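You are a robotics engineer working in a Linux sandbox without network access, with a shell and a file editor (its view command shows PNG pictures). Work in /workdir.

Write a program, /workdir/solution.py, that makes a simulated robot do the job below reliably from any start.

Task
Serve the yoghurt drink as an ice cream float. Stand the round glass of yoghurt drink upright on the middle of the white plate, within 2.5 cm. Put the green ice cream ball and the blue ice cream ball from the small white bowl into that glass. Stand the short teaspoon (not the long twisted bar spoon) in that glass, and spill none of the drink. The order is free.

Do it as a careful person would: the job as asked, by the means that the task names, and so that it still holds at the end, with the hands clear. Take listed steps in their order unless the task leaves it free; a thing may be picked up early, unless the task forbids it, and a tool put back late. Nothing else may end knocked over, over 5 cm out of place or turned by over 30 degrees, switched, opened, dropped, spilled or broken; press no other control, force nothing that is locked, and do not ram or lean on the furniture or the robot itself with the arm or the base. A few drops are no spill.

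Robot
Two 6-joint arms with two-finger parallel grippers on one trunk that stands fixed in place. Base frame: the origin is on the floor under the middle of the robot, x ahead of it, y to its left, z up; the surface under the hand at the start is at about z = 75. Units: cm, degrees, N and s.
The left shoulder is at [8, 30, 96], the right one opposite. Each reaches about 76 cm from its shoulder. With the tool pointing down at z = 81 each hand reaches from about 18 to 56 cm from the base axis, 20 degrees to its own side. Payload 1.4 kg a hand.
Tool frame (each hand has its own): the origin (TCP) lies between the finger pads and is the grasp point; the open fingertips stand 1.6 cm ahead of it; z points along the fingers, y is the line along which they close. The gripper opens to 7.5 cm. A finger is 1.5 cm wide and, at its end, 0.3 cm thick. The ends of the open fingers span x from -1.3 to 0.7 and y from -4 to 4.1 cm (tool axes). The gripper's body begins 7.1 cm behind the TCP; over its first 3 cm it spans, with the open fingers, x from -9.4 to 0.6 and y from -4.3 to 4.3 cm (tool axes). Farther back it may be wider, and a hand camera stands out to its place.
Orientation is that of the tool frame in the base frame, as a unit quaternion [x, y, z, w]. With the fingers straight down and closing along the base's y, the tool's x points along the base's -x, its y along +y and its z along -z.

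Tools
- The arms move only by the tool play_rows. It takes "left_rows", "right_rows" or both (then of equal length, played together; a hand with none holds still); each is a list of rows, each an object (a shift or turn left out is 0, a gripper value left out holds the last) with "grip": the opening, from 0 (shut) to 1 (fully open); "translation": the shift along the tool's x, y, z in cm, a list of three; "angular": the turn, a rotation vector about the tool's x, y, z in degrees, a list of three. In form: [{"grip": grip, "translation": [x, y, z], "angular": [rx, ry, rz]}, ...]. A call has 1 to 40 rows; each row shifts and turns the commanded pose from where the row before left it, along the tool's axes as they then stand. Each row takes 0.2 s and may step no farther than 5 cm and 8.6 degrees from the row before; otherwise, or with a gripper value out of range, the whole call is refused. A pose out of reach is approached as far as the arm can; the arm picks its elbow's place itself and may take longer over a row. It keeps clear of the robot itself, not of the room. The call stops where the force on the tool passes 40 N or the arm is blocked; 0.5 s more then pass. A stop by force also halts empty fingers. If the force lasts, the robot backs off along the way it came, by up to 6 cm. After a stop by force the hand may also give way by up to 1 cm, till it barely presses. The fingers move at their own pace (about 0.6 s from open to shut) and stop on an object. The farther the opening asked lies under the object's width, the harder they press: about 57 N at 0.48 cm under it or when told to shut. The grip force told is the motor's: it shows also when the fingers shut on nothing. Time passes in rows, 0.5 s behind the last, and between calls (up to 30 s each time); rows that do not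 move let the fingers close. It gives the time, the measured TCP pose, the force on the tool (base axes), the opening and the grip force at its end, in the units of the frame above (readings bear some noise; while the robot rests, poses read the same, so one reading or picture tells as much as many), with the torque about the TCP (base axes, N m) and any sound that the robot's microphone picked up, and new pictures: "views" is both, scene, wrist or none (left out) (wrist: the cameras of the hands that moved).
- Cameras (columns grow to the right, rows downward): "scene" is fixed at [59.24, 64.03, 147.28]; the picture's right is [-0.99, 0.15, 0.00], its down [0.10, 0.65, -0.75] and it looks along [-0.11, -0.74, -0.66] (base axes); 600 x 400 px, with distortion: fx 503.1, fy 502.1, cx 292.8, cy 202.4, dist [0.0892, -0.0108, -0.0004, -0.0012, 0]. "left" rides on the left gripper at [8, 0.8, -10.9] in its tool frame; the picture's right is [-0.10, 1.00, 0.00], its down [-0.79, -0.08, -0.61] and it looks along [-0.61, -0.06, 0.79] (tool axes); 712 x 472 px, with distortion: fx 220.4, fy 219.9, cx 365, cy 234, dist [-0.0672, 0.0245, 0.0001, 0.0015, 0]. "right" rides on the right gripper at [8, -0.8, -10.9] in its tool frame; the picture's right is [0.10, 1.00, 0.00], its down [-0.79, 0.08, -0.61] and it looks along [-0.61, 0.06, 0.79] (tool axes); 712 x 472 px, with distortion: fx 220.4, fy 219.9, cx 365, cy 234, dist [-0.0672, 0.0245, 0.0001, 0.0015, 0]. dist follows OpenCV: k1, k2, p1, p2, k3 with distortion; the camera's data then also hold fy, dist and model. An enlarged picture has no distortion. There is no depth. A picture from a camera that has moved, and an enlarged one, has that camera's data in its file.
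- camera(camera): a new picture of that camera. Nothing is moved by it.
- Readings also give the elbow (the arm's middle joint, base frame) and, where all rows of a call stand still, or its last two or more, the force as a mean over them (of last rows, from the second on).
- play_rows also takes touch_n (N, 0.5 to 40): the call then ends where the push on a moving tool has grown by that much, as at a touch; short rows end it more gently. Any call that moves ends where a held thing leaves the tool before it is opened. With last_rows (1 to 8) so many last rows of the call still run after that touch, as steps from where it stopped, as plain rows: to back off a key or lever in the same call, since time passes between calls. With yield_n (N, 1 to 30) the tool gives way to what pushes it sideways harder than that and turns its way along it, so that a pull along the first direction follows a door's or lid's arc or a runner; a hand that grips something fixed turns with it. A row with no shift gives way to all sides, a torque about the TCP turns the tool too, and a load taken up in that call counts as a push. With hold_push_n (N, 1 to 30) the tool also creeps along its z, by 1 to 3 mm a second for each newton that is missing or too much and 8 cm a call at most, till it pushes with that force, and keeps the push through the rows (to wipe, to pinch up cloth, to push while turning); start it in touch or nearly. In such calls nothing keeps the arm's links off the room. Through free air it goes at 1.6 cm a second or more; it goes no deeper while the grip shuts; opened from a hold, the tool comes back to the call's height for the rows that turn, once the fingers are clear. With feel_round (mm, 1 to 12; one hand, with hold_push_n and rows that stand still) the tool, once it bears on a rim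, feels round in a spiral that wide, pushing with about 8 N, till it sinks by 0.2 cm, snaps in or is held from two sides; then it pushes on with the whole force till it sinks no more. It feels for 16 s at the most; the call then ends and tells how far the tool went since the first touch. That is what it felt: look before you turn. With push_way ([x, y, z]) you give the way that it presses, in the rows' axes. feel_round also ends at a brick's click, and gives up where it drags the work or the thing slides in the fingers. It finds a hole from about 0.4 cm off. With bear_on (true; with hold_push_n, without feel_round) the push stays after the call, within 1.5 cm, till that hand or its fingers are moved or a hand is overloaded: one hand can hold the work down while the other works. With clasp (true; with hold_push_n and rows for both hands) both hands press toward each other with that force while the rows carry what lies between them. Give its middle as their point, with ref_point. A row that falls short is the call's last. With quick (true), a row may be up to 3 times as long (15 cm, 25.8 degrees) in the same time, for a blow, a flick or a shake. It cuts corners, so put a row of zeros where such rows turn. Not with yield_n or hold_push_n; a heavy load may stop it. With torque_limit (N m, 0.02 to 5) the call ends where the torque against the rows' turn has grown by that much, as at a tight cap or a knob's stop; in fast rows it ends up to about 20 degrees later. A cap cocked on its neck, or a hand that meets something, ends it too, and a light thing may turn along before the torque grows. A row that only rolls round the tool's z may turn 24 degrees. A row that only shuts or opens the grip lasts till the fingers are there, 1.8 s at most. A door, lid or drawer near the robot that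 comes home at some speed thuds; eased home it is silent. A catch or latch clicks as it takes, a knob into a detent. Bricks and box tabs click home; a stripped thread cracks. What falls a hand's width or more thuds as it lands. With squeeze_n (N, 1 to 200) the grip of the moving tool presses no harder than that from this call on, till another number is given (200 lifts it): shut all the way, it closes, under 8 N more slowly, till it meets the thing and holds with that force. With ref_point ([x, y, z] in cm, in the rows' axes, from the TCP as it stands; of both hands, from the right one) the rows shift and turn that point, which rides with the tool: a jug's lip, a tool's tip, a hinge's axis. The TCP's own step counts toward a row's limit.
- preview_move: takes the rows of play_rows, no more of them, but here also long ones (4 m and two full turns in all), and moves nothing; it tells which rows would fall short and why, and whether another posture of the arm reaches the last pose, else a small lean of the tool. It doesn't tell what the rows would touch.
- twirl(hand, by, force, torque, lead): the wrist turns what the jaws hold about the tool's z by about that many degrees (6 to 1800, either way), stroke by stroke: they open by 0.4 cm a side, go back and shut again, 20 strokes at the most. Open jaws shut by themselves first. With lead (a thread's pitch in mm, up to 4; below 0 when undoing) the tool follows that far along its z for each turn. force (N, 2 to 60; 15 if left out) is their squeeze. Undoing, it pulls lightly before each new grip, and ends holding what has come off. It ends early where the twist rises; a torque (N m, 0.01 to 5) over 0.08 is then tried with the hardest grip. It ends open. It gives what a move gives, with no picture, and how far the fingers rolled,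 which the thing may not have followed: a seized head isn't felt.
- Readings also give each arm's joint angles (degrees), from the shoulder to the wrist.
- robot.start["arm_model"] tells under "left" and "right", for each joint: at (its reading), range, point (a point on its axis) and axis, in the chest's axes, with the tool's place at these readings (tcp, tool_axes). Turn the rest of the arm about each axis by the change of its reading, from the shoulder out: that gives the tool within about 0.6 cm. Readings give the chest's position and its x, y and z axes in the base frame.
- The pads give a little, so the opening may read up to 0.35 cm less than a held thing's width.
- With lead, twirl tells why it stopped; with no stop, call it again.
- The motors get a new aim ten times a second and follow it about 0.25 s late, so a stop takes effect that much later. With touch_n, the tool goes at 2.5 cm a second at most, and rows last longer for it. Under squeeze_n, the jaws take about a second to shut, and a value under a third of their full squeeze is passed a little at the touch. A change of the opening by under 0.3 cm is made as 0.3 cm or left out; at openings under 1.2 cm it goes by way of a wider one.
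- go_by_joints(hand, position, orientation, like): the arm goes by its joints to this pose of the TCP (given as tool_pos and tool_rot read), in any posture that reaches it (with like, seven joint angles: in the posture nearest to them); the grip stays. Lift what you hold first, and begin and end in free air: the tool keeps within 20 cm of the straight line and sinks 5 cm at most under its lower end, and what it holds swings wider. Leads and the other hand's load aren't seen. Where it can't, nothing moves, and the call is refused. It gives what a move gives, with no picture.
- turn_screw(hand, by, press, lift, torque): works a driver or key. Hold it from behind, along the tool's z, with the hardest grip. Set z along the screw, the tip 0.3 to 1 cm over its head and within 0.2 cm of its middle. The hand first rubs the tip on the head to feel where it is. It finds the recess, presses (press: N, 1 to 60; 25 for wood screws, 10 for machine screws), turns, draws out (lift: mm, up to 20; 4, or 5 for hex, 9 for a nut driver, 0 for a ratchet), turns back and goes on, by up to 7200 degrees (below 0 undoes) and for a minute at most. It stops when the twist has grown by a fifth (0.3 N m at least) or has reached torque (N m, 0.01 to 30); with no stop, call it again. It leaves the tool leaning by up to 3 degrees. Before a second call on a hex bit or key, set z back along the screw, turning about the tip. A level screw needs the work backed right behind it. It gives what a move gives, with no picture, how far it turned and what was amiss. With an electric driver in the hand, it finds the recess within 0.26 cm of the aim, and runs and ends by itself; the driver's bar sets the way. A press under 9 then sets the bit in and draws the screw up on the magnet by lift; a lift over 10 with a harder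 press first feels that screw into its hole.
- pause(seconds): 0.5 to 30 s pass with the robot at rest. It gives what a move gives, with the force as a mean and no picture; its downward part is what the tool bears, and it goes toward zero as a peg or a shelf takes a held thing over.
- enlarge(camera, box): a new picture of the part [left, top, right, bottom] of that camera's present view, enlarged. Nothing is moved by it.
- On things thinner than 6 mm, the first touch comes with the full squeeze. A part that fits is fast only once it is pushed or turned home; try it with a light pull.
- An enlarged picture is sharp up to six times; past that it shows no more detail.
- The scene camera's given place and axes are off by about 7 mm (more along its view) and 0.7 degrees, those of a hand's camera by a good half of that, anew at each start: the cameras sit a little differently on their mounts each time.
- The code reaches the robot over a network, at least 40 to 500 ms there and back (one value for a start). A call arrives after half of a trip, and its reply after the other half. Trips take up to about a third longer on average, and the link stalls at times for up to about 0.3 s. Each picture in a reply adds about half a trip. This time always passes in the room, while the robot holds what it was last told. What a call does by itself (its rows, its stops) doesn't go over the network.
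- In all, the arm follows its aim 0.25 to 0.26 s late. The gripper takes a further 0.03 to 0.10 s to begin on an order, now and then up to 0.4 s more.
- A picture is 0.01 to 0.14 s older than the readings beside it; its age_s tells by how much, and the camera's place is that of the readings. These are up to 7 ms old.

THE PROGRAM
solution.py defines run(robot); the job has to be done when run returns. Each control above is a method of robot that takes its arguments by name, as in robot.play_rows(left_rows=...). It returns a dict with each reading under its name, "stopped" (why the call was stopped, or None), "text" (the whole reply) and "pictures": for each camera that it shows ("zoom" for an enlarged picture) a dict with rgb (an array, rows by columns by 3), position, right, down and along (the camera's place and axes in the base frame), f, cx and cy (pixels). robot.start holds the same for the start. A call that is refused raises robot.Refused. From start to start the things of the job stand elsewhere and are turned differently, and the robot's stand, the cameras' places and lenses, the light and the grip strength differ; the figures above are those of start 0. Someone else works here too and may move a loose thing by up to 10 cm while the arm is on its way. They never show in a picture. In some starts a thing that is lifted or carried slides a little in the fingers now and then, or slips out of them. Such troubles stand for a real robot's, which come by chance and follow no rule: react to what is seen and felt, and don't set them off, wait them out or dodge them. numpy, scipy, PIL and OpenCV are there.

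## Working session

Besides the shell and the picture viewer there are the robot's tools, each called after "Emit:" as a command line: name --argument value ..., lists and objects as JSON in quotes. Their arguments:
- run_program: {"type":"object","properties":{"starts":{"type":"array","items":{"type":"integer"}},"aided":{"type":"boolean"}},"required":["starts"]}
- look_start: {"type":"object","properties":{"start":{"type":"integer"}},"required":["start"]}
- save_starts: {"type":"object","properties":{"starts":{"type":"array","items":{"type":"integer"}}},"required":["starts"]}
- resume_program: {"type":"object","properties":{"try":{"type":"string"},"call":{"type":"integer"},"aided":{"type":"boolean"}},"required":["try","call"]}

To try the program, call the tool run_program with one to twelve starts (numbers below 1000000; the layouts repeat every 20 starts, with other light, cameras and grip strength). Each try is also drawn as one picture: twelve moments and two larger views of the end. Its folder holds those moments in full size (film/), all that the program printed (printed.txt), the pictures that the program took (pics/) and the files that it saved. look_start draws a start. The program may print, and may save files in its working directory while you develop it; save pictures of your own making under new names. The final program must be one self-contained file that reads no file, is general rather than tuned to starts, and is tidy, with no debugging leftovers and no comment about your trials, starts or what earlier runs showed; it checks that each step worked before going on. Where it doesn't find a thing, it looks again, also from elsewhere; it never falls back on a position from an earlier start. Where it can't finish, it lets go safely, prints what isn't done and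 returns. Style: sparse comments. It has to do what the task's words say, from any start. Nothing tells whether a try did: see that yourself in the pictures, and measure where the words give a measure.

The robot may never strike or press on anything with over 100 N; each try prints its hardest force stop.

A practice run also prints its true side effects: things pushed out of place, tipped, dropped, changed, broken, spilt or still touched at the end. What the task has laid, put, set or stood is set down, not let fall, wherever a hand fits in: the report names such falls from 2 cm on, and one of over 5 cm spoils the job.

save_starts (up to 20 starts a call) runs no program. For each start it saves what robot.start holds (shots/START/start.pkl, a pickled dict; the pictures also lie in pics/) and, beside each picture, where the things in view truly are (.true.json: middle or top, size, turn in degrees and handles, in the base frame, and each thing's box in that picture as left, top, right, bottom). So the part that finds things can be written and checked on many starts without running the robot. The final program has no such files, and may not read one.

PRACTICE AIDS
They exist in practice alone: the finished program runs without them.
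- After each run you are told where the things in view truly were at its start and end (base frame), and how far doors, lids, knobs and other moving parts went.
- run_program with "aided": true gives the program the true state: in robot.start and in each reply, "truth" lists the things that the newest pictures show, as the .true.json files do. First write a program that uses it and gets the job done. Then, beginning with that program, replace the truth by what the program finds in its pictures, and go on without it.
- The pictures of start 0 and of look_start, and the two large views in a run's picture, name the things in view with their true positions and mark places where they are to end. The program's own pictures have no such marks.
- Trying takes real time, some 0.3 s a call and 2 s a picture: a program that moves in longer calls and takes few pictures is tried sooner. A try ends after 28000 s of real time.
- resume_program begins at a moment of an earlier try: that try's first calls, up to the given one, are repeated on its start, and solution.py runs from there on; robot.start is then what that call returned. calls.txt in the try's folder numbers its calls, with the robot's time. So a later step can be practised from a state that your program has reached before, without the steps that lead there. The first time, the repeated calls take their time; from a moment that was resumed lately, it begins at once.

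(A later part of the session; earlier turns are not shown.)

View /tmp/m1.png

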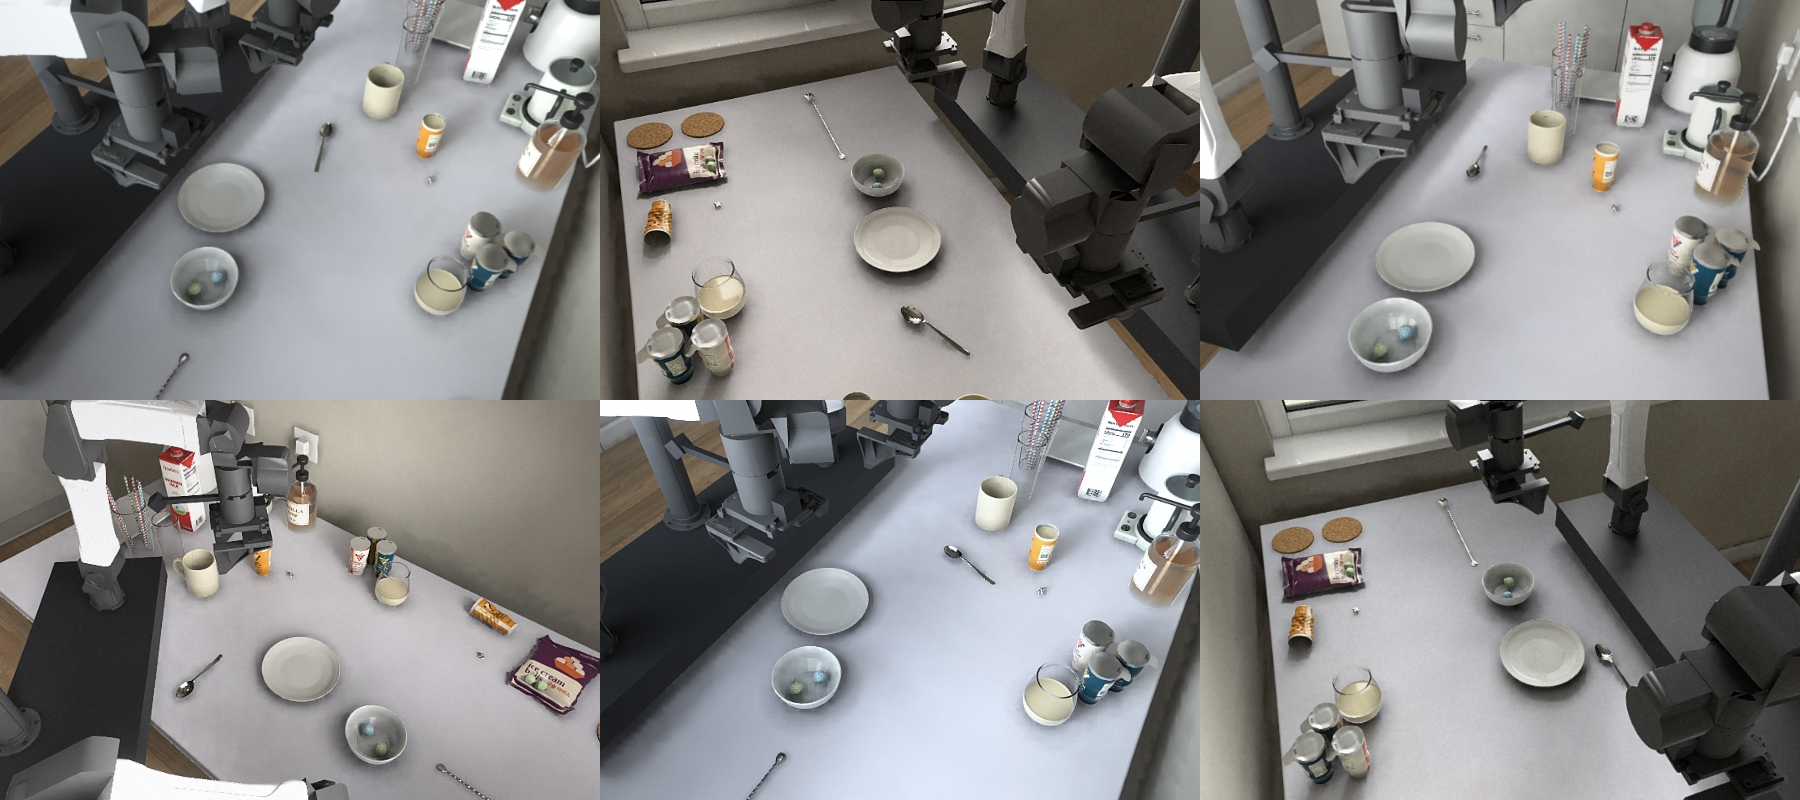

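View /tmp/m2.png

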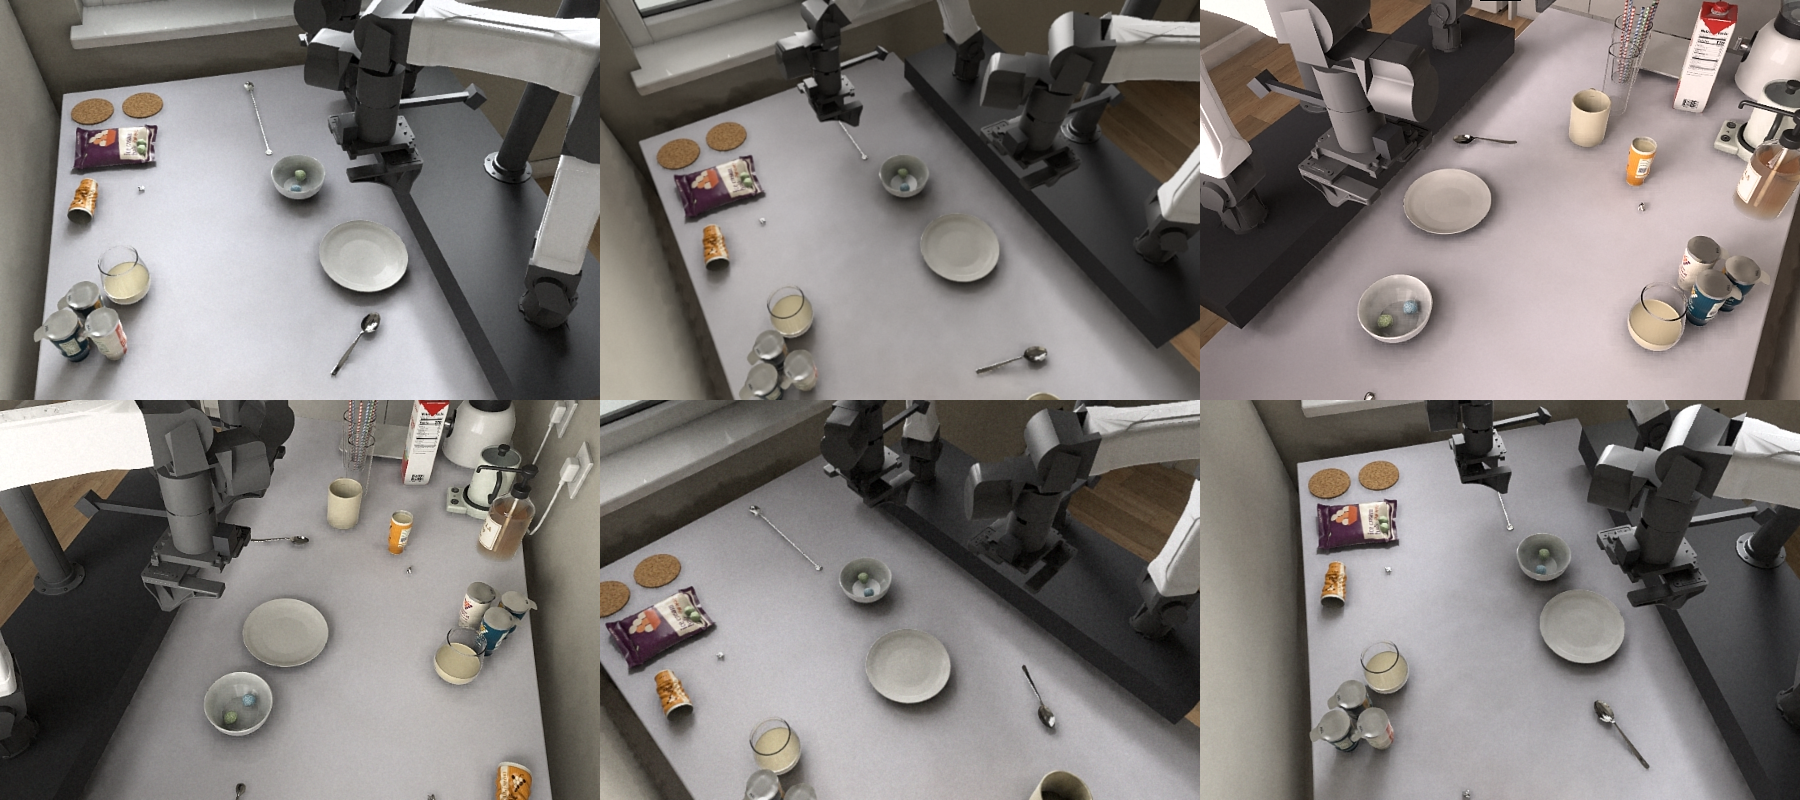

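```bash
cd /workdir && cat > solution.py <<'E'
import numpy as np, pickle
from scipy.spatial.transform import Rotation as Rot

def run(robot):
    s = robot.start
    print([a for a in dir(robot) if not a.startswith('_')])
    T = {t['name']: t for t in s['truth']} if isinstance(s['truth'], list) else s['truth']
    print(s['truth'])
    for n in ('round glass', 'small bowl', 'teaspoon', 'side plate'):
        b = T[n]['box']
        cx, cy = (b[0]+b[2])/2, (b[1]+b[3])/2
        w = max(b[2]-b[0], (b[3]-b[1])*1.5)*0.7
        r = robot.enlarge(camera='scene', box=[int(cx-w), int(cy-w/1.5), int(cx+w), int(cy+w/1.5)])
        print({k: v for k, v in r['pictures']['zoom'].items() if k != 'rgb'}, r['pictures']['zoom']['rgb'].shape)
        print(r['text'])
    for i in range(3):
        r = robot.play_rows(right_rows=[{'translation': [-2, 0, 0]}]*3)
        print(r['text'])
    for i in range(3):
        r = robot.play_rows(right_rows=[{'translation': [0, 0, 0]}]*3)
        print(r['right_tool_pos'], r['right_tool_rot'])
    r = robot.preview_move(right_rows=[{'translation': [-40, 0, 0]}])
    print(r)
E
```

```text
(no output)
```

Emit:
run_program --starts '[2]' --aided true

```text
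start 2: the program crashed; ended at 0 s after 0 calls; force stops 0; side effects: none; picture: runs/002_start2/film.png
truly, at the start (base frame, cm): round glass middle [70.2, -5.9, 79.6], turned -90.0 degrees; side plate middle [26.8, -4.8, 76.0], turned -89.0 degrees; green ice cream ball middle [33.0, -26.0, 76.7], turned -90.0 degrees; blue ice cream ball middle [35.0, -22.0, 76.7], turned -90.0 degrees; teaspoon middle [42.2, 17.7, 75.7], turned 167.0 degrees; glass top [70.2, -5.9, 75.4], turned -90.0 degrees; mug middle [42.0, 34.5, 79.7], turned 110.0 degrees; small bowl middle [34.0, -24.0, 77.3], turned -90.0 degrees; tall glass middle [44.0, 45.0, 82.5], turned -90.0 degrees; paper straw middle [42.3, 53.1, 85.8], turned -84.0 degrees; paper straw middle [43.5, 53.5, 85.8], turned -50.0 degrees; paper straw middle [44.3, 54.1, 85.8], turned -37.0 degrees; paper straw middle [44.7, 54.8, 85.8], turned -26.0 degrees; paper straw middle [39.5, 58.0, 85.8], turned 145.0 degrees; paper straw middle [45.0, 55.7, 85.8], turned -14.0 degrees; paper straw middle [40.2, 58.6, 85.8], turned 134.0 degrees
truly, at the end (base frame, cm): round glass middle [70.2, -5.9, 79.6], turned -90.0 degrees; side plate middle [26.8, -4.8, 76.0], turned -89.0 degrees; green ice cream ball middle [33.0, -26.0, 76.7], turned -90.0 degrees; blue ice cream ball middle [35.0, -22.0, 76.7], turned -90.0 degrees; teaspoon middle [42.2, 17.7, 75.7], turned 167.0 degrees; glass top [70.2, -5.9, 75.4], turned -90.0 degrees; mug middle [42.0, 34.5, 79.7], turned 110.0 degrees; small bowl middle [34.0, -24.0, 77.3], turned -90.0 degrees; tall glass middle [44.0, 45.0, 82.5], turned -90.0 degrees; paper straw middle [42.3, 53.1, 85.8], turned -84.0 degrees; paper straw middle [43.5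, 53.5, 85.8], turned -50.0 degrees; paper straw middle [44.3, 54.1, 85.8], turned -37.0 degrees; paper straw middle [44.7, 54.8, 85.8], turned -26.0 degrees; paper straw middle [39.5, 58.0, 85.8], turned 145.0 degrees; paper straw middle [45.0, 55.7, 85.8], turned -14.0 degrees; paper straw middle [40.2, 58.6, 85.8], turned 134.0 degrees
d glass', 'centre': [70.2, -5.9, 79.6], 'size': [8.1, 8.0, 9.2], 'yaw': -90.0, 'tilt': 0, 'foot_top_z': [75.0, 84.2]}, {'name': 'side plate', 'centre': [26.8, -4.8, 76.0], 'size': [17.0, 16.7, 2.0], 'yaw': -89.0, 'tilt': 0, 'foot_top_z': [75.0, 77.0]}, {'name': 'green ice cream ball', 'centre': [33.0, -26.0, 76.7], 'size': [2.4, 2.4, 2.4], 'yaw': -90.0, 'tilt': 0, 'foot_top_z': [75.5, 77.9]}, {'name': 'blue ice cream ball', 'centre': [35.0, -22.0, 76.7], 'size': [2.4, 2.4, 2.4], 'yaw': -90.0, 'tilt': 0, 'foot_top_z': [75.5, 77.9]}, {'name': 'teaspoon', 'centre': [42.2, 17.7, 75.7], 'size': [14.0, 2.9, 1.4], 'yaw': 167.0, 'tilt': 0, 'foot_top_z': [75.0, 76.4], 'handles': [[44.1, 17.3, 75.7]]}, {'name': 'glass', 'top': [70.2, -5.9, 75.4], 'size': [4.8, 4.8], 'yaw': -90.0}, {'name': 'mug', 'centre': [42.0, 34.5, 79.7], 'size': [11.6, 7.8, 9.5], 'yaw': 110.0, 'tilt': 0, 'foot_top_z': [75.0, 84.5], 'handles': [[40.2, 39.5, 80.5]]}, {'name': 'small bowl', 'centre': [34.0, -24.0, 77.3], 'size': [11.6, 11.6, 4.7], 'yaw': -90.0, 'tilt': 0, 'foot_top_z': [75.0, 79.7]}, {'name': 'tall glass', 'centre': [44.0, 45.0, 82.5], 'size': [6.4, 6.2, 15.0], 'yaw': -90.0, 'tilt': 0, 'foot_top_z': [75.0, 90.0]}, {'name': 'paper straw', 'centre': [42.3, 53.1, 85.8], 'size': [19.7, 0.6, 0.6], 'yaw': -84.0, 'tilt': 84, 'foot_top_z': [76.0, 95.7]}, {'name': 'paper straw', 'centre': [43.5, 53.5, 85.8], 'size': [19.7, 0.6, 0.6], 'yaw': -50.0, 'tilt': 85, 'foot_top_z':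 [76.0, 95.7]}, {'name': 'paper straw', 'centre': [44.3, 54.1, 85.8], 'size': [19.7, 0.6, 0.6], 'yaw': -37.0, 'tilt': 88, 'foot_top_z': [76.0, 95.7]}, {'name': 'paper straw', 'centre': [44.7, 54.8, 85.8], 'size': [19.7, 0.6, 0.6], 'yaw': -26.0, 'tilt': 92, 'foot_top_z': [76.0, 95.7]}, {'name': 'paper straw', 'centre': [39.5, 58.0, 85.8], 'size': [19.7, 0.6, 0.6], 'yaw': 145.0, 'tilt': 88, 'foot_top_z': [76.0, 95.7]}, {'name': 'paper straw', 'centre': [45.0, 55.7, 85.8], 'size': [19.7, 0.6, 0.6], 'yaw': -14.0, 'tilt': 95, 'foot_top_z': [76.0, 95.7]}, {'name': 'paper straw', 'centre': [40.2, 58.6, 85.8], 'size': [19.7, 0.6, 0.6], 'yaw': 134.0, 'tilt': 92, 'foot_top_z': [76.0, 95.7]}]
Traceback (most recent call last):
  File "solution.py", line 10, in run
    b = T[n]['box']
        ~~~~^^^^^^^
KeyError: 'box'
```

```bash
cd /workdir && mkdir -p src && cat > src/base.py <<'E'
import numpy as np
import cv2
from scipy.spatial.transform import Rotation as Rot, Slerp
from scipy.optimize import least_squares

UP = np.array([0.0, 0.0, 1.0])


def unit(v):
    v = np.asarray(v, float)
    return v / np.linalg.norm(v, axis=-1, keepdims=True)


def rotvec(v):
    return Rot.from_rotvec(v).as_matrix()


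def logrot(R):
    return Rot.from_matrix(R).as_rotvec()


def tool_frame(yaw, pitch, roll=0.0):
    """Fingers down, pitched outward by pitch toward the heading yaw, then rolled about them."""
    down = np.diag([-1.0, 1.0, -1.0])
    return Rot.from_euler('ZY', [yaw, -pitch], degrees=True).as_matrix() @ down @ rotvec([0, 0, np.radians(roll)])


class View:
    def __init__(self, pic):
        self.rgb = np.asarray(pic['rgb'])
        self.p = np.array(pic['position'], float)
        u, _, vt = np.linalg.svd(np.array([pic['right'], pic['down'], pic['along']], float).T)
        self.R = u @ vt
        self.K = np.array([[pic['f'], 0, pic['cx']], [0, pic.get('fy', pic['f']), pic['cy']], [0, 0, 1]], float)
        self.dist = np.array(pic.get('dist', np.zeros(5)), float)

    def project(self, pts):
        c = (np.asarray(pts, float) - self.p) @ self.R
        z = np.maximum(c[..., 2], 1e-3)
        x, y = c[..., 0] / z, c[..., 1] / z
        k1, k2, p1, p2, k3 = self.dist
        r2 = x * x + y * y
        g = 1 + r2 * (k1 + r2 * (k2 + r2 * k3))
        xd = x * g + 2 * p1 * x * y + p2 * (r2 + 2 * x * x)
        yd = y * g + p1 * (r2 + 2 * y * y) + 2 * p2 * x * y
        return np.stack([self.K[0, 0] * xd + self.K[0, 2], self.K[1, 1] * yd + self.K[1, 2]], -1)

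    def rays(self, px):
        px = np.asarray(px, float)
        n = cv2.undistortPointsIter(px.reshape(-1, 1, 2), self.K, self.dist, None, None, (cv2.TERM_CRITERIA_COUNT, 20, 0))
        d = np.c_[n.reshape(-1, 2), np.ones(len(n))] @ self.R.T
        return unit(d).reshape(px.shape[:-1] + (3,))

    def on_plane(self, px, z):
        d = self.rays(px)
        return self.p + d * ((z - self.p[2]) / d[..., 2])[..., None]


class Kinematics:
    def __init__(self, model, chest_pos, chest_axes):
        C, c = np.array(chest_axes, float).T, np.array(chest_pos, float)
        self.live = [i for i, a in enumerate(model['axis']) if np.linalg.norm(a) > 0.5]
        self.at = np.array(model['at'])[self.live]
        self.range = np.array(model['range'])[self.live]
        self.point = np.array(model['point'])[self.live] @ C.T + c
        self.axis = unit(np.array(model['axis'])[self.live] @ C.T)
        self.tcp = C @ np.array(model['tcp']) + c
        u, _, vt = np.linalg.svd(C @ np.array(model['tool_axes']).T)
        self.R0 = u @ vt

    def forward(self, q):
        R, t = np.eye(3), np.zeros(3)
        points, axes = [], []
        turns = rotvec(self.axis * np.radians(q - self.at)[:, None])
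        for p, a, Q in zip(self.point, self.axis, turns):
            points.append(R @ p + t)
            axes.append(R @ a)
            t = t + R @ (p - Q @ p)
            R = R @ Q
        return R @ self.tcp + t, R @ self.R0, np.array(points), np.array(axes)

    def inverse(self, p, R, q0, margin=2.0):
        lo, hi = self.range[:, 0] + margin, self.range[:, 1] - margin
        q = np.clip(q0, lo, hi)
        for _ in range(40):
            pp, RR, pts, ax = self.forward(q)
            e = np.r_[p - pp, 20 * logrot(R @ RR.T)]
            if np.linalg.norm(e) < 0.02:
                break
            J = np.r_[np.cross(ax, pp - pts).T, 20 * ax.T]
            dq = np.degrees(np.linalg.solve(J.T @ J + 1.0 * np.eye(len(q)), J.T @ e))
            q = np.clip(q + dq * min(1, 25 / np.abs(dq).max()), lo, hi)
        return q, float(np.linalg.norm(e))
E
cat > /tmp/k.py <<'E'
import sys,pickle
sys.path.insert(0,'/workdir/src')
from base import *
np.set_printoptions(precision=2,suppress=True,linewidth=160)
for s in (0,9,13):
    d=pickle.load(open(f'/workdir/shots/{s}/start.pkl','rb'))
    for h in('left','right'):
        K=Kinematics(d['arm_model'][h],d['chest position'],d['chest axes'])
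        print(s,h,K.at, K.tcp, d[h+'_tool_pos'], np.degrees(logrot(K.R0.T@Rot.from_quat(d[h+'_tool_rot']).as_matrix())))
d=pickle.load(open(f'/workdir/shots/0/start.pkl','rb'))
K=Kinematics(d['arm_model']['right'],d['chest position'],d['chest axes'])
for z in (78,83,88,95):
  for pitch in (0,15,30,40,50,60,70,80,90):
    q=K.at; ok=[]
    for r in np.arange(10,82,0.5):
        q,e=K.inverse(np.array([6+r,-30,z]),tool_frame(0,pitch),q if ok else K.at)
        if e<0.05: ok.append(r)
    print(z,pitch,min(ok),max(ok))
E
python3 /tmp/k.py
cat > src/e1.py <<'E'

def run(robot):
    s = robot.start
    T = {t['name']: t for t in s['truth']}
    V = View(s['pictures']['scene'])
    for n in ('round glass', 'small bowl', 'teaspoon', 'side plate'):
        cx, cy = V.project(T[n]['centre'])
        w = 75 if n == 'side plate' else 60
        r = robot.enlarge(camera='scene', box=[int(cx-w), int(cy-w/1.5), int(cx+w), int(cy+w/1.5)])
        print({k: v for k, v in r['pictures']['zoom'].items() if k != 'rgb'}, r['pictures']['zoom']['rgb'].shape)
    print(r['text'])
    for i in range(3):
        r = robot.play_rows(right_rows=[{'translation': [-2, 0, 0]}]*3)
        print(r['text'])
    for i in range(3):
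        r = robot.play_rows(right_rows=[{'translation': [0, 0, 0]}]*3)
        print(r['right_tool_pos'], r['right_tool_rot'])
    r = robot.preview_move(right_rows=[{'translation': [-40, 0, 0]}])
    print(r)
E
cat src/base.py src/e1.py > solution.py
```

```text
0 left [ 0.26  4.8  87.99 87.16 89.72 -0.3 ] [ 30.6   29.82 103.1 ] [30.59, 29.81, 103.06] [0.06 0.05 0.01]
0 right [26.73  9.16 83.14 88.33 89.63 26.65] [ 28.94 -16.13 103.13] [28.91, -16.14, 103.12] [ 0.05 -0.04 -0.06]
9 left [12.44  9.17 82.96 87.64 89.67 12.49] [ 31.86  23.22 103.11] [31.86, 23.23, 103.1] [ 0.08 -0.07 -0.06]
9 right [-0.26 26.71 93.37 59.84 89.72 -0.29] [ 39.71 -30.1   88.46] [39.69, -30.12, 88.48] [-0.07 -0.03  0.02]
13 left [37.25  3.26 89.43 87.28 89.59 37.11] [ 24.03  12.81 103.18] [24.03, 12.81, 103.2] [ 0.   -0.   -0.02]
13 right [-0.29 26.74 93.44 60.49 90.24 -0.27] [ 39.39 -30.26  88.46] [39.39, -30.26, 88.47] [-0.01  0.02 -0.01]
78 0 10.0 48.5
78 15 11.0 55.0
78 30 18.5 61.5
78 40 23.0 65.5
78 50 27.0 69.0
78 60 30.0 72.0
78 70 40.0 74.0
78 80 50.0 75.5
78 90 58.0 75.5
83 0 10.0 48.0
83 15 10.0 54.0
83 30 10.0 60.5
83 40 19.0 65.0
83 50 25.0 68.5
83 60 30.0 72.0
83 70 32.5 74.5
83 80 45.0 76.0
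83 90 55.5 76.5
88 0 10.0 46.0
88 15 10.0 53.0
88 30 10.0 59.5
88 40 10.5 64.0
88 50 15.0 68.0
88 60 26.0 71.5
88 70 31.5 74.5
88 80 35.5 76.5
88 90 50.5 77.5
95 0 10.0 41.0
95 15 10.0 50.0
95 30 10.0 56.5
95 40 10.0 61.5
95 50 11.0 66.0
95 60 16.0 70.0
95 70 20.5 73.5
95 80 31.0 76.0
95 90 35.0 77.5
```

Emit:
run_program --starts '[2]' --aided true

```text
start 2: the program ran to its end; ended at 11 s after 11 calls; force stops 0; side effects: none; picture: runs/003_start2/film.png
truly, at the start (base frame, cm): round glass middle [70.2, -5.9, 79.6], turned -90.0 degrees; side plate middle [26.8, -4.8, 76.0], turned -89.0 degrees; green ice cream ball middle [33.0, -26.0, 76.7], turned -90.0 degrees; blue ice cream ball middle [35.0, -22.0, 76.7], turned -90.0 degrees; teaspoon middle [42.2, 17.7, 75.7], turned 167.0 degrees; glass top [70.2, -5.9, 75.4], turned -90.0 degrees; mug middle [42.0, 34.5, 79.7], turned 110.0 degrees; small bowl middle [34.0, -24.0, 77.3], turned -90.0 degrees; tall glass middle [44.0, 45.0, 82.5], turned -90.0 degrees; paper straw middle [42.3, 53.1, 85.8], turned -84.0 degrees; paper straw middle [43.5, 53.5, 85.8], turned -50.0 degrees; paper straw middle [44.3, 54.1, 85.8], turned -37.0 degrees; paper straw middle [44.7, 54.8, 85.8], turned -26.0 degrees; paper straw middle [39.5, 58.0, 85.8], turned 145.0 degrees; paper straw middle [45.0, 55.7, 85.8], turned -14.0 degrees; paper straw middle [40.2, 58.6, 85.8], turned 134.0 degrees
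truly, at the end (base frame, cm): round glass middle [70.2, -5.9, 79.6], turned -90.0 degrees; side plate middle [26.8, -4.8, 76.0], turned -89.0 degrees; green ice cream ball middle [33.0, -26.0, 76.7], turned -90.0 degrees; blue ice cream ball middle [35.0, -22.0, 76.7], turned -90.0 degrees; teaspoon middle [42.2, 17.7, 75.7], turned 167.0 degrees; glass top [70.2, -5.9, 75.4], turned -90.0 degrees; mug middle [42.0, 34.5, 79.7], turned 110.0 degrees; small bowl middle [34.0, -24.0, 77.3], turned -90.0 degrees; tall glass middle [44.0, 45.0, 82.5], turned -90.0 degrees; paper straw middle [42.3, 53.1, 85.8], turned -84.0 degrees; paper straw middle [43.5, 53.5, 85.8], turned -50.0 degrees; paper straw middle [44.3, 54.1, 85.8], turned -37.0 degrees; paper straw middle [44.7, 54.8, 85.8], turned -26.0 degrees; paper straw middle [39.5, 58.0, 85.8], turned 145.0 degrees; paper straw middle [45.0, 55.7, 85.8], turned -14.0 degrees; paper straw middle [40.2, 58.6, 85.8], turned 134.0 degrees
 joint 4 at its end (1 is at the shoulder); short by 39.1 cm and 0.0 degrees; no clear posture reaches the last pose from here)', 'right hand would fall short': 'row 1 (row 1: joint 4 at its end (1 is at the shoulder); short by 39.1 cm and 0.0 degrees; no clear posture reaches the last pose from here)', 'truth': [{'name': 'round glass', 'centre': [70.2, -5.9, 79.6], 'size': [8.1, 8.0, 9.2], 'yaw': -90.0, 'tilt': 0, 'foot_top_z': [75.0, 84.2]}, {'name': 'side plate', 'centre': [26.8, -4.8, 76.0], 'size': [17.0, 16.7, 2.0], 'yaw': -89.0, 'tilt': 0, 'foot_top_z': [75.0, 77.0]}, {'name': 'green ice cream ball', 'centre': [33.0, -26.0, 76.7], 'size': [2.4, 2.4, 2.4], 'yaw': -90.0, 'tilt': 0, 'foot_top_z': [75.5, 77.9]}, {'name': 'blue ice cream ball', 'centre': [35.0, -22.0, 76.7], 'size':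 [2.4, 2.4, 2.4], 'yaw': -90.0, 'tilt': 0, 'foot_top_z': [75.5, 77.9]}, {'name': 'teaspoon', 'centre': [42.2, 17.7, 75.7], 'size': [14.0, 2.9, 1.4], 'yaw': 167.0, 'tilt': 0, 'foot_top_z': [75.0, 76.4], 'handles': [[44.1, 17.3, 75.7]]}, {'name': 'glass', 'top': [70.2, -5.9, 75.4], 'size': [4.8, 4.8], 'yaw': -90.0}, {'name': 'mug', 'centre': [42.0, 34.5, 79.7], 'size': [11.6, 7.8, 9.5], 'yaw': 110.0, 'tilt': 0, 'foot_top_z': [75.0, 84.5], 'handles': [[40.2, 39.5, 80.5]]}, {'name': 'small bowl', 'centre': [34.0, -24.0, 77.3], 'size': [11.6, 11.6, 4.7], 'yaw': -90.0, 'tilt': 0, 'foot_top_z': [75.0, 79.7]}, {'name': 'tall glass', 'centre': [44.0, 45.0, 82.5], 'size': [6.4, 6.2, 15.0], 'yaw': -90.0, 'tilt': 0, 'foot_top_z': [75.0, 90.0]}, {'name': 'paper straw', 'centre': [42.3, 53.1, 85.8], 'size': [19.7, 0.6, 0.6], 'yaw': -84.0, 'tilt': 84, 'foot_top_z': [76.0, 95.7]}, {'name': 'paper straw', 'centre': [43.5, 53.5, 85.8], 'size': [19.7, 0.6, 0.6], 'yaw': -50.0, 'tilt': 85, 'foot_top_z': [76.0, 95.7]}, {'name': 'paper straw', 'centre': [44.3, 54.1, 85.8], 'size': [19.7, 0.6, 0.6], 'yaw': -37.0, 'tilt': 88, 'foot_top_z': [76.0, 95.7]}, {'name': 'paper straw', 'centre': [44.7, 54.8, 85.8], 'size': [19.7, 0.6, 0.6], 'yaw': -26.0, 'tilt': 92, 'foot_top_z': [76.0, 95.7]}, {'name': 'paper straw', 'centre': [39.5, 58.0, 85.8], 'size': [19.7, 0.6, 0.6], 'yaw': 145.0, 'tilt': 88, 'foot_top_z': [76.0, 95.7]}, {'name': 'paper straw', 'centre': [45.0, 55.7, 85.8], 'size': [19.7, 0.6, 0.6], 'yaw': -14.0, 'tilt': 95, 'foot_top_z': [76.0, 95.7]}, {'name': 'paper straw', 'centre': [40.2, 58.6, 85.8], 'size': [19.7, 0.6, 0.6], 'yaw': 134.0, 'tilt': 92, 'foot_top_z': [76.0, 95.7]}], 'pictures': {}}
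```

```bash
cd /workdir/runs/003_start2 && ls . pics film; cut -c1-300 printed.txt | grep -v left_ | head -70; cat calls.txt | cut -c1-200; python3 -c "
from PIL import Image
import glob
f=sorted(glob.glob('pics/*zoom*.png'))
ims=[Image.open(x) for x in f]
w,h=ims[0].size
im=Image.new('RGB',(2*w,2*h))
for i,x in enumerate(ims): im.paste(x,((i%2)*w,(i//2)*h))
im.save('/tmp/a.png')"
```

```text
.:
calls.txt
film
film.png
pics
printed.txt
solution.py

film:
00_0s.png
01_0s.png
02_6s.png
03_6s.png
04_6s.png
05_6s.png
06_11s.png
07_11s.png
08_11s.png
09_11s.png
10_11s.png
11_11s.png

pics:
000_left.json
000_left.png
000_right.json
000_right.png
000_scene.json
000_scene.png
001_zoom.json
001_zoom.png
002_zoom.json
002_zoom.png
003_zoom.json
003_zoom.png
004_zoom.json
004_zoom.png
{'position': array([ 58.54, -70.46, 138.22]), 'right': array([0.9655, 0.2604, 0.    ]), 'down': array([ 0.1512, -0.5606, -0.8142]), 'along': array([-0.212 ,  0.7861, -0.5806]), 'f': 2526.3, 'cx': -556.8, 'cy': -208.2, 'age_s': 0.026} (396, 600, 3)
{'position': array([ 58.54, -70.46, 138.22]), 'right': array([0.9655, 0.2604, 0.    ]), 'down': array([ 0.1512, -0.5606, -0.8142]), 'along': array([-0.212 ,  0.7861, -0.5806]), 'f': 2539.1, 'cx': 683.6, 'cy': -453.0, 'age_s': 0.031} (396, 600, 3)
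{'position': array([ 58.54, -70.46, 138.22]), 'right': array([0.9655, 0.2604, 0.    ]), 'down': array([ 0.1512, -0.5606, -0.8142]), 'along': array([-0.212 ,  0.7861, -0.5806]), 'f': 2518.6, 'cx': 136.3, 'cy': 224.5, 'age_s': 0.022} (396, 600, 3)
{'position': array([ 58.54, -70.46, 138.22]), 'right': array([0.9655, 0.2604, 0.    ]), 'down': array([ 0.1512, -0.5606, -0.8142]), 'along': array([-0.212 ,  0.7861, -0.5806]), 'f': 2019.8, 'cx': 589.9, 'cy': 5.3, 'age_s': 0.05} (396, 600, 3)
3.96 times; it has an f, cx and cy of its own
time: 3.8
right_tool_pos: [30.78, -15.82, 102.93]
right_tool_rot: [-0.001, 1.0, 0.005, 0.001]
right_wrist_force: [-4.2, -0.7, -3.4]
right_ft_torque: [-0.02, -0.01, -0.06]
right_gripper_width: 7.5
right_finger_force: 0.0
right_joint angles: [25.7, 12.3, 0.0, 79.6, 87.7, 89.5, 25.6]
right_elbow: [12.9, -26.7, 121.8]
right hand out of reach, approached as far as the arm can: row 2 (row 2: joint 4 at its end (1 is at the shoulder); short by 2.0 cm and 0.0 degrees)
right joints allow a turn about the tool's z of: [90.0, -150.0]
chest position: [0.0, -0.0, 96.0]
chest axes: [[1.0, 0.0, 0.0], [0.0, 1.0, 0.0], [0.0, 0.0, 1.0]]
time: 4.9
right_tool_pos: [31.73, -15.75, 102.8]
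right_tool_rot: [-0.001, 1.0, 0.006, 0.003]
right_wrist_force: [-4.2, -1.6, -2.5]
right_ft_torque: [0.05, 0.02, -0.03]
right_gripper_width: 7.5
right_finger_force: 0.0
right_joint angles: [25.1, 14.2, 0.0, 77.5, 87.8, 89.5, 25.0]
right_elbow: [13.72, -26.42, 121.59]
right hand out of reach, approached as far as the arm can: row 1 (row 1: joint 4 at its end (1 is at the shoulder); short by 1.0 cm and 0.0 degrees)
right joints allow a turn about the tool's z of: [90.0, -150.0]
chest position: [0.0, -0.0, 96.0]
chest axes: [[1.0, 0.0, 0.0], [0.0, 1.0, 0.0], [0.0, 0.0, 1.0]]
time: 6.1
right_tool_pos: [32.78, -15.72, 102.75]
right_tool_rot: [0.0, 1.0, 0.007, 0.006]
right_wrist_force: [-6.6, -2.1, -3.5]
right_ft_torque: [0.04, -0.03, -0.07]
right_gripper_width: 7.5
right_finger_force: 0.0
right_joint angles: [24.4, 15.9, 0.0, 75.4, 87.7, 89.5, 24.4]
right_elbow: [14.4, -26.2, 121.39]
right hand out of reach, approached as far as the arm can: row 1 (row 1: joint 4 at its end (1 is at the shoulder); short by 1.1 cm and 0.0 degrees)
right joints allow a turn about the tool's z of: [90.0, -150.0]
chest position: [0.0, -0.0, 96.0]
chest axes: [[1.0, 0.0, 0.0], [0.0, 1.0, 0.0], [0.0, 0.0, 1.0]]
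[32.79, -15.71, 102.76] [0.0, 1.0, 0.008, 0.007]
[32.8, -15.71, 102.76] [0.001, 1.0, 0.008, 0.007]
[32.81, -15.71, 102.77] [0.001, 1.0, 0.008, 0.007]
{'stopped': None, 'text': 'right hand would fall short: row 1 (row 1: joint 4 at its end (1 is at the shoulder); short by 39.1 cm and 0.0 degrees; no clear posture reaches the last pose from here)', 'right hand would fall short': 'row 1 (row 1: joint 4 at its end (1 is at the shoulder); short by 39.
1 0.2 s enlarge
2 0.9 s enlarge
3 1.6 s enlarge
4 2.2 s enlarge
5 3.8 s play_rows
6 4.9 s play_rows
7 6.1 s play_rows
8 7.6 s play_rows
9 9.2 s play_rows
10 10.8 s play_rows
11 11.2 s preview_move
```

View /tmp/a.png

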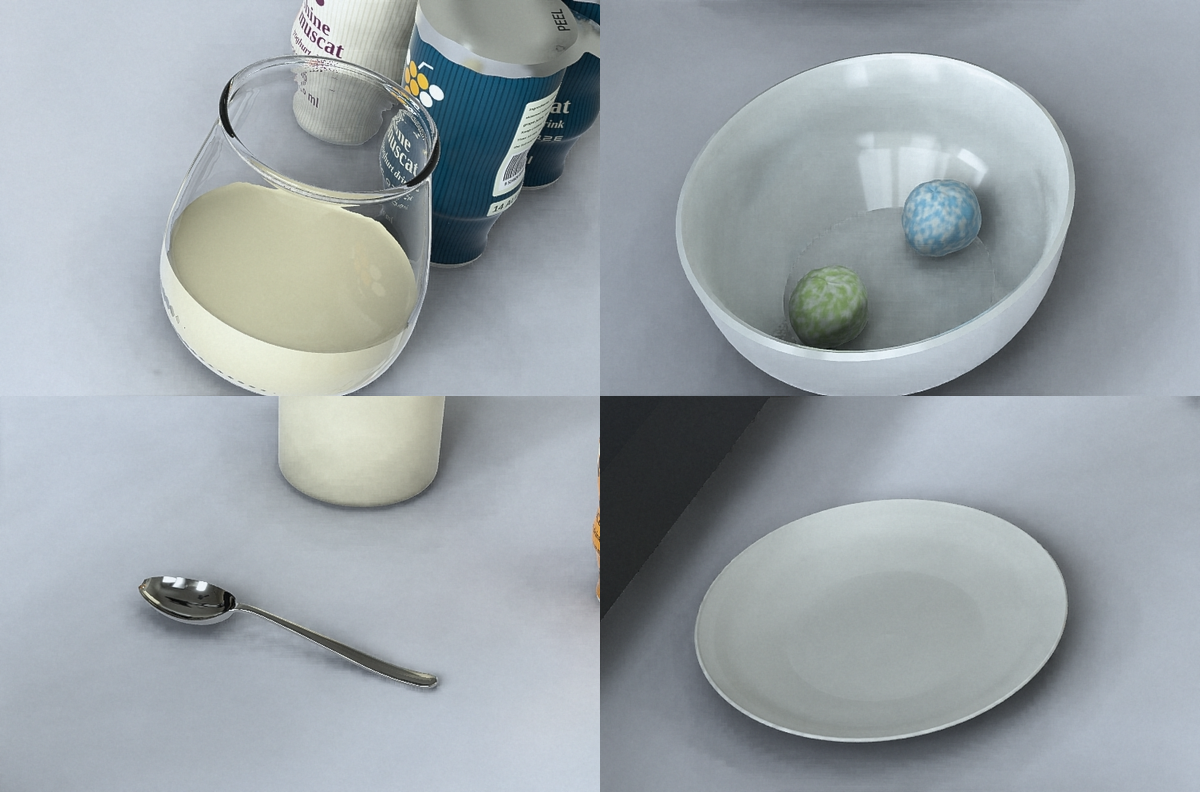

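```bash
cd /workdir && cat > src/arm0.py <<'E'

class Arm:
    def __init__(self, robot, side):
        self.robot, self.side = robot, side
        s = robot.start
        self.kin = Kinematics(s['arm_model'][side], s['chest position'], s['chest axes'])
        self.read(s)
        self.cp, self.cR = self.p.copy(), self.R.copy()
        self.base = self.kin.point[0]

    def read(self, r):
        h = self.side
        if h + '_tool_pos' in r:
            self.p = np.array(r[h + '_tool_pos'], float)
            self.R = Rot.from_quat(r[h + '_tool_rot']).as_matrix()
            self.q = np.array(r[h + '_joint angles'], float)[self.kin.live]
            self.width = r[h + '_gripper_width']
            self.force = np.array(r[h + '_wrist_force'], float)
        self.last = r

    def rows(self, poses, step=2.0, turn=5.0):
        out, p, R = [], self.cp, self.cR
        for p1, R1 in poses:
            w = logrot(R.T @ R1)
            n = max(1, int(np.ceil(max(np.linalg.norm(p1 - p) / step, np.degrees(np.linalg.norm(w)) / turn))))
            d = (p1 - p) / n
            for i in range(n):
                out.append({'translation': (R.T @ d).tolist(), 'angular': np.degrees(w / n).tolist()})
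                R = R @ rotvec(w / n)
            p = p1
        return out

    def go(self, p, R=None, step=2.0, turn=5.0, grip=None, **kw):
        p = np.array(p, float)
        R = self.cR if R is None else R
        rows = self.rows([(p, R)], step, turn)
        if grip is not None:
            rows[0]['grip'] = grip
        for i in range(0, len(rows), 40):
            r = self.robot.play_rows(**{self.side + '_rows': rows[i:i + 40]}, **kw)
            self.read(r)
        self.cp, self.cR = p, R
        extra = [l for l in r['text'].split('\n') if not l.startswith(('time', 'left_', 'right_', 'chest')) and 'allow a turn' not in l]
        print(self.side, 'go', p.round(2), 'err', (self.p - p).round(2), np.degrees(logrot(self.R @ R.T)).round(2), 'q', self.q, 'F', self.force, 'w', self.width, r['stopped'], extra)
        return r
E
cat > src/e2.py <<'E'

def run(robot):
    np.set_printoptions(precision=2, suppress=True, linewidth=200)
    s = robot.start
    T = {t['name']: t for t in s['truth']}
    V = View(s['pictures']['scene'])
    def zoom(p, w):
        cx, cy = V.project(p)
        cx = np.clip(cx, w, 599 - w); cy = np.clip(cy, w / 1.5, 399 - w / 1.5)
        return robot.enlarge(camera='scene', box=[int(cx-w), int(cy-w/1.5), int(cx+w), int(cy+w/1.5)])
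    A = Arm(robot, 'right')
    g = np.array(T['round glass']['centre'])
    zoom(g + [0, 0, -0.5], 80)
    A.go([40, -15, 90], tool_frame(0, 0))
    zoom(A.p + [0, 0, 5], 120)
    robot.camera(camera='right')
    A.go([40, -15, 90], tool_frame(90, 0))
    zoom(A.p + [0, 0, 5], 120)
    robot.camera(camera='right')
    d = g - A.base
    yaw = np.degrees(np.arctan2(d[1], d[0]))
    u = unit([d[0], d[1], 0])
    R = tool_frame(yaw, 60)
    for dist, z in ((20, 92), (12, 88), (8, 86)):
        A.go(g * [1, 1, 0] - u * dist + [0, 0, z], R)
        robot.camera(camera='right')
        zoom(A.p - 3 * u, 130)
    A.go(g * [1, 1, 0] - u * 20 + [0, 0, 92], R)
E
cat src/base.py src/arm0.py src/e2.py > solution.py
cat > tools/mont.py <<'E'
import sys
from PIL import Image
def mont(files,out,cols=2,scale=1.0):
    ims=[Image.open(x).convert('RGB') if isinstance(x,str) else Image.fromarray(x) for x in files]
    ims=[i.resize((int(i.width*scale),int(i.height*scale)),Image.LANCZOS) for i in ims]
    w=max(i.width for i in ims);h=max(i.height for i in ims)
    im=Image.new('RGB',(cols*w,((len(ims)+cols-1)//cols)*h))
    for i,x in enumerate(ims): im.paste(x,((i%cols)*w,(i//cols)*h))
    im.save(out)
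if __name__=='__main__':
    mont(sys.argv[3:],'/tmp/a.png',int(sys.argv[1]),float(sys.argv[2]))
E
```

```text
(no output)
```

Emit:
run_program --starts '[3]' --aided true

```text
start 3: the program ran to its end; ended at 18 s after 17 calls; force stops 0; side effects: none; picture: runs/004_start3/film.png
truly, at the start (base frame, cm): round glass middle [75.2, -5.9, 79.6], turned -90.0 degrees; side plate middle [37.0, -3.1, 76.0], turned -155.0 degrees; green ice cream ball middle [38.0, -26.0, 76.7], turned -90.0 degrees; blue ice cream ball middle [40.0, -22.0, 76.7], turned -90.0 degrees; teaspoon middle [33.9, 23.6, 75.7], turned -167.0 degrees; glass top [75.2, -5.9, 75.4], turned -90.0 degrees; small bowl middle [39.0, -24.0, 77.3], turned -90.0 degrees; mug middle [47.0, 34.5, 79.7], turned 110.0 degrees; opened yoghurt bottle middle [61.5, 25.0, 79.9], turned 80.0 degrees
truly, at the end (base frame, cm): round glass middle [75.2, -5.9, 79.6], turned -90.0 degrees; side plate middle [37.0, -3.1, 76.0], turned -155.0 degrees; green ice cream ball middle [38.0, -26.0, 76.7], turned -90.0 degrees; blue ice cream ball middle [40.0, -22.0, 76.7], turned -90.0 degrees; teaspoon middle [33.9, 23.6, 75.7], turned -167.0 degrees; glass top [75.2, -5.9, 75.4], turned -90.0 degrees; small bowl middle [39.0, -24.0, 77.3], turned -90.0 degrees; foil lid of the dark blue yoghurt bottle middle [80.9, 0.2, 84.6]; foil lid of the white yoghurt bottle middle [77.9, 6.0, 84.6]; crumpled foil lid middle [72.1, -31.1, 75.4], turned -88.0 degrees; dark blue yoghurt bottle middle [80.6, 0.2, 79.9], turned 99.0 degrees; white yoghurt bottle middle [77.6, 5.9, 79.9], turned 110.0 degrees; foil lid of the frosted yoghurt bottle middle [83.9, 4.9, 84.6]; frosted yoghurt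 bottle middle [83.6, 4.8, 79.9], turned 100.0 degrees; squeezed yoghurt bottle middle [83.2, -28.9, 76.9], turned 170.0 degrees; crumpled foil lid middle [65.1, 18.2, 75.3], turned -38.0 degrees
right go [ 40. -15.  90.] err [-0.3   0.18 -0.03] [0.23 0.23 0.  ] q [21.6 32.5 81.  66.6 89.7 21.6] F [-7.8 -1.8 -1.3] w 7.51 None []
right go [ 40. -15.  90.] err [ 0.02 -0.05 -0.38] [-0.24  0.57 -0.49] q [ 29.6  29.1  87.1  64.5  89.9 -59.9] F [-1.8 -1.1 -0.9] w 7.51 None []
right go [ 56.31 -12.48  92.  ] err [0.1  0.09 0.77] [-0.26 -0.51  0.29] q [ 19.3  23.1 108.5 -12.   90.   -0.5] F [-0.7  0.   3. ] w 7.51 None []
right go [63.87 -9.85 88.  ] err [-0.27  0.11  0.55] [ 0.08 -0.66  0.19] q [ 19.4  42.3  88.3 -11.1  90.   -0.1] F [-6.9 -3.   0.6] w 7.51 None []
right go [67.64 -8.53 86.  ] err [-0.01  0.17  0.53] [ 0.08 -0.66  0.19] q [19.4 53.4 72.7 -6.7 90.  -0.1] F [-9.  -2.3  0.5] w 7.51 None []
right go [ 56.31 -12.48  92.  ] err [ 0.09  0.21 -0.49] [-0.31  0.73  0.24] q [ 19.4  24.7 108.4 -12.3  90.   -0.1] F [7.3 1.5 0. ] w 7.51 None []
```

```bash
cd /workdir/runs/004_start3 && ls pics/*.png; python3 ../../tools/mont.py 3 0.9 $(ls pics/*.png | tail -n +4 | head -11)
```

```text
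pics/000_left.png
pics/000_right.png
pics/000_scene.png
pics/001_zoom.png
pics/003_zoom.png
pics/004_right.png
pics/007_zoom.png
pics/008_right.png
pics/010_right.png
pics/011_zoom.png
pics/014_right.png
pics/015_zoom.png
pics/017_right.png
pics/018_zoom.png
```

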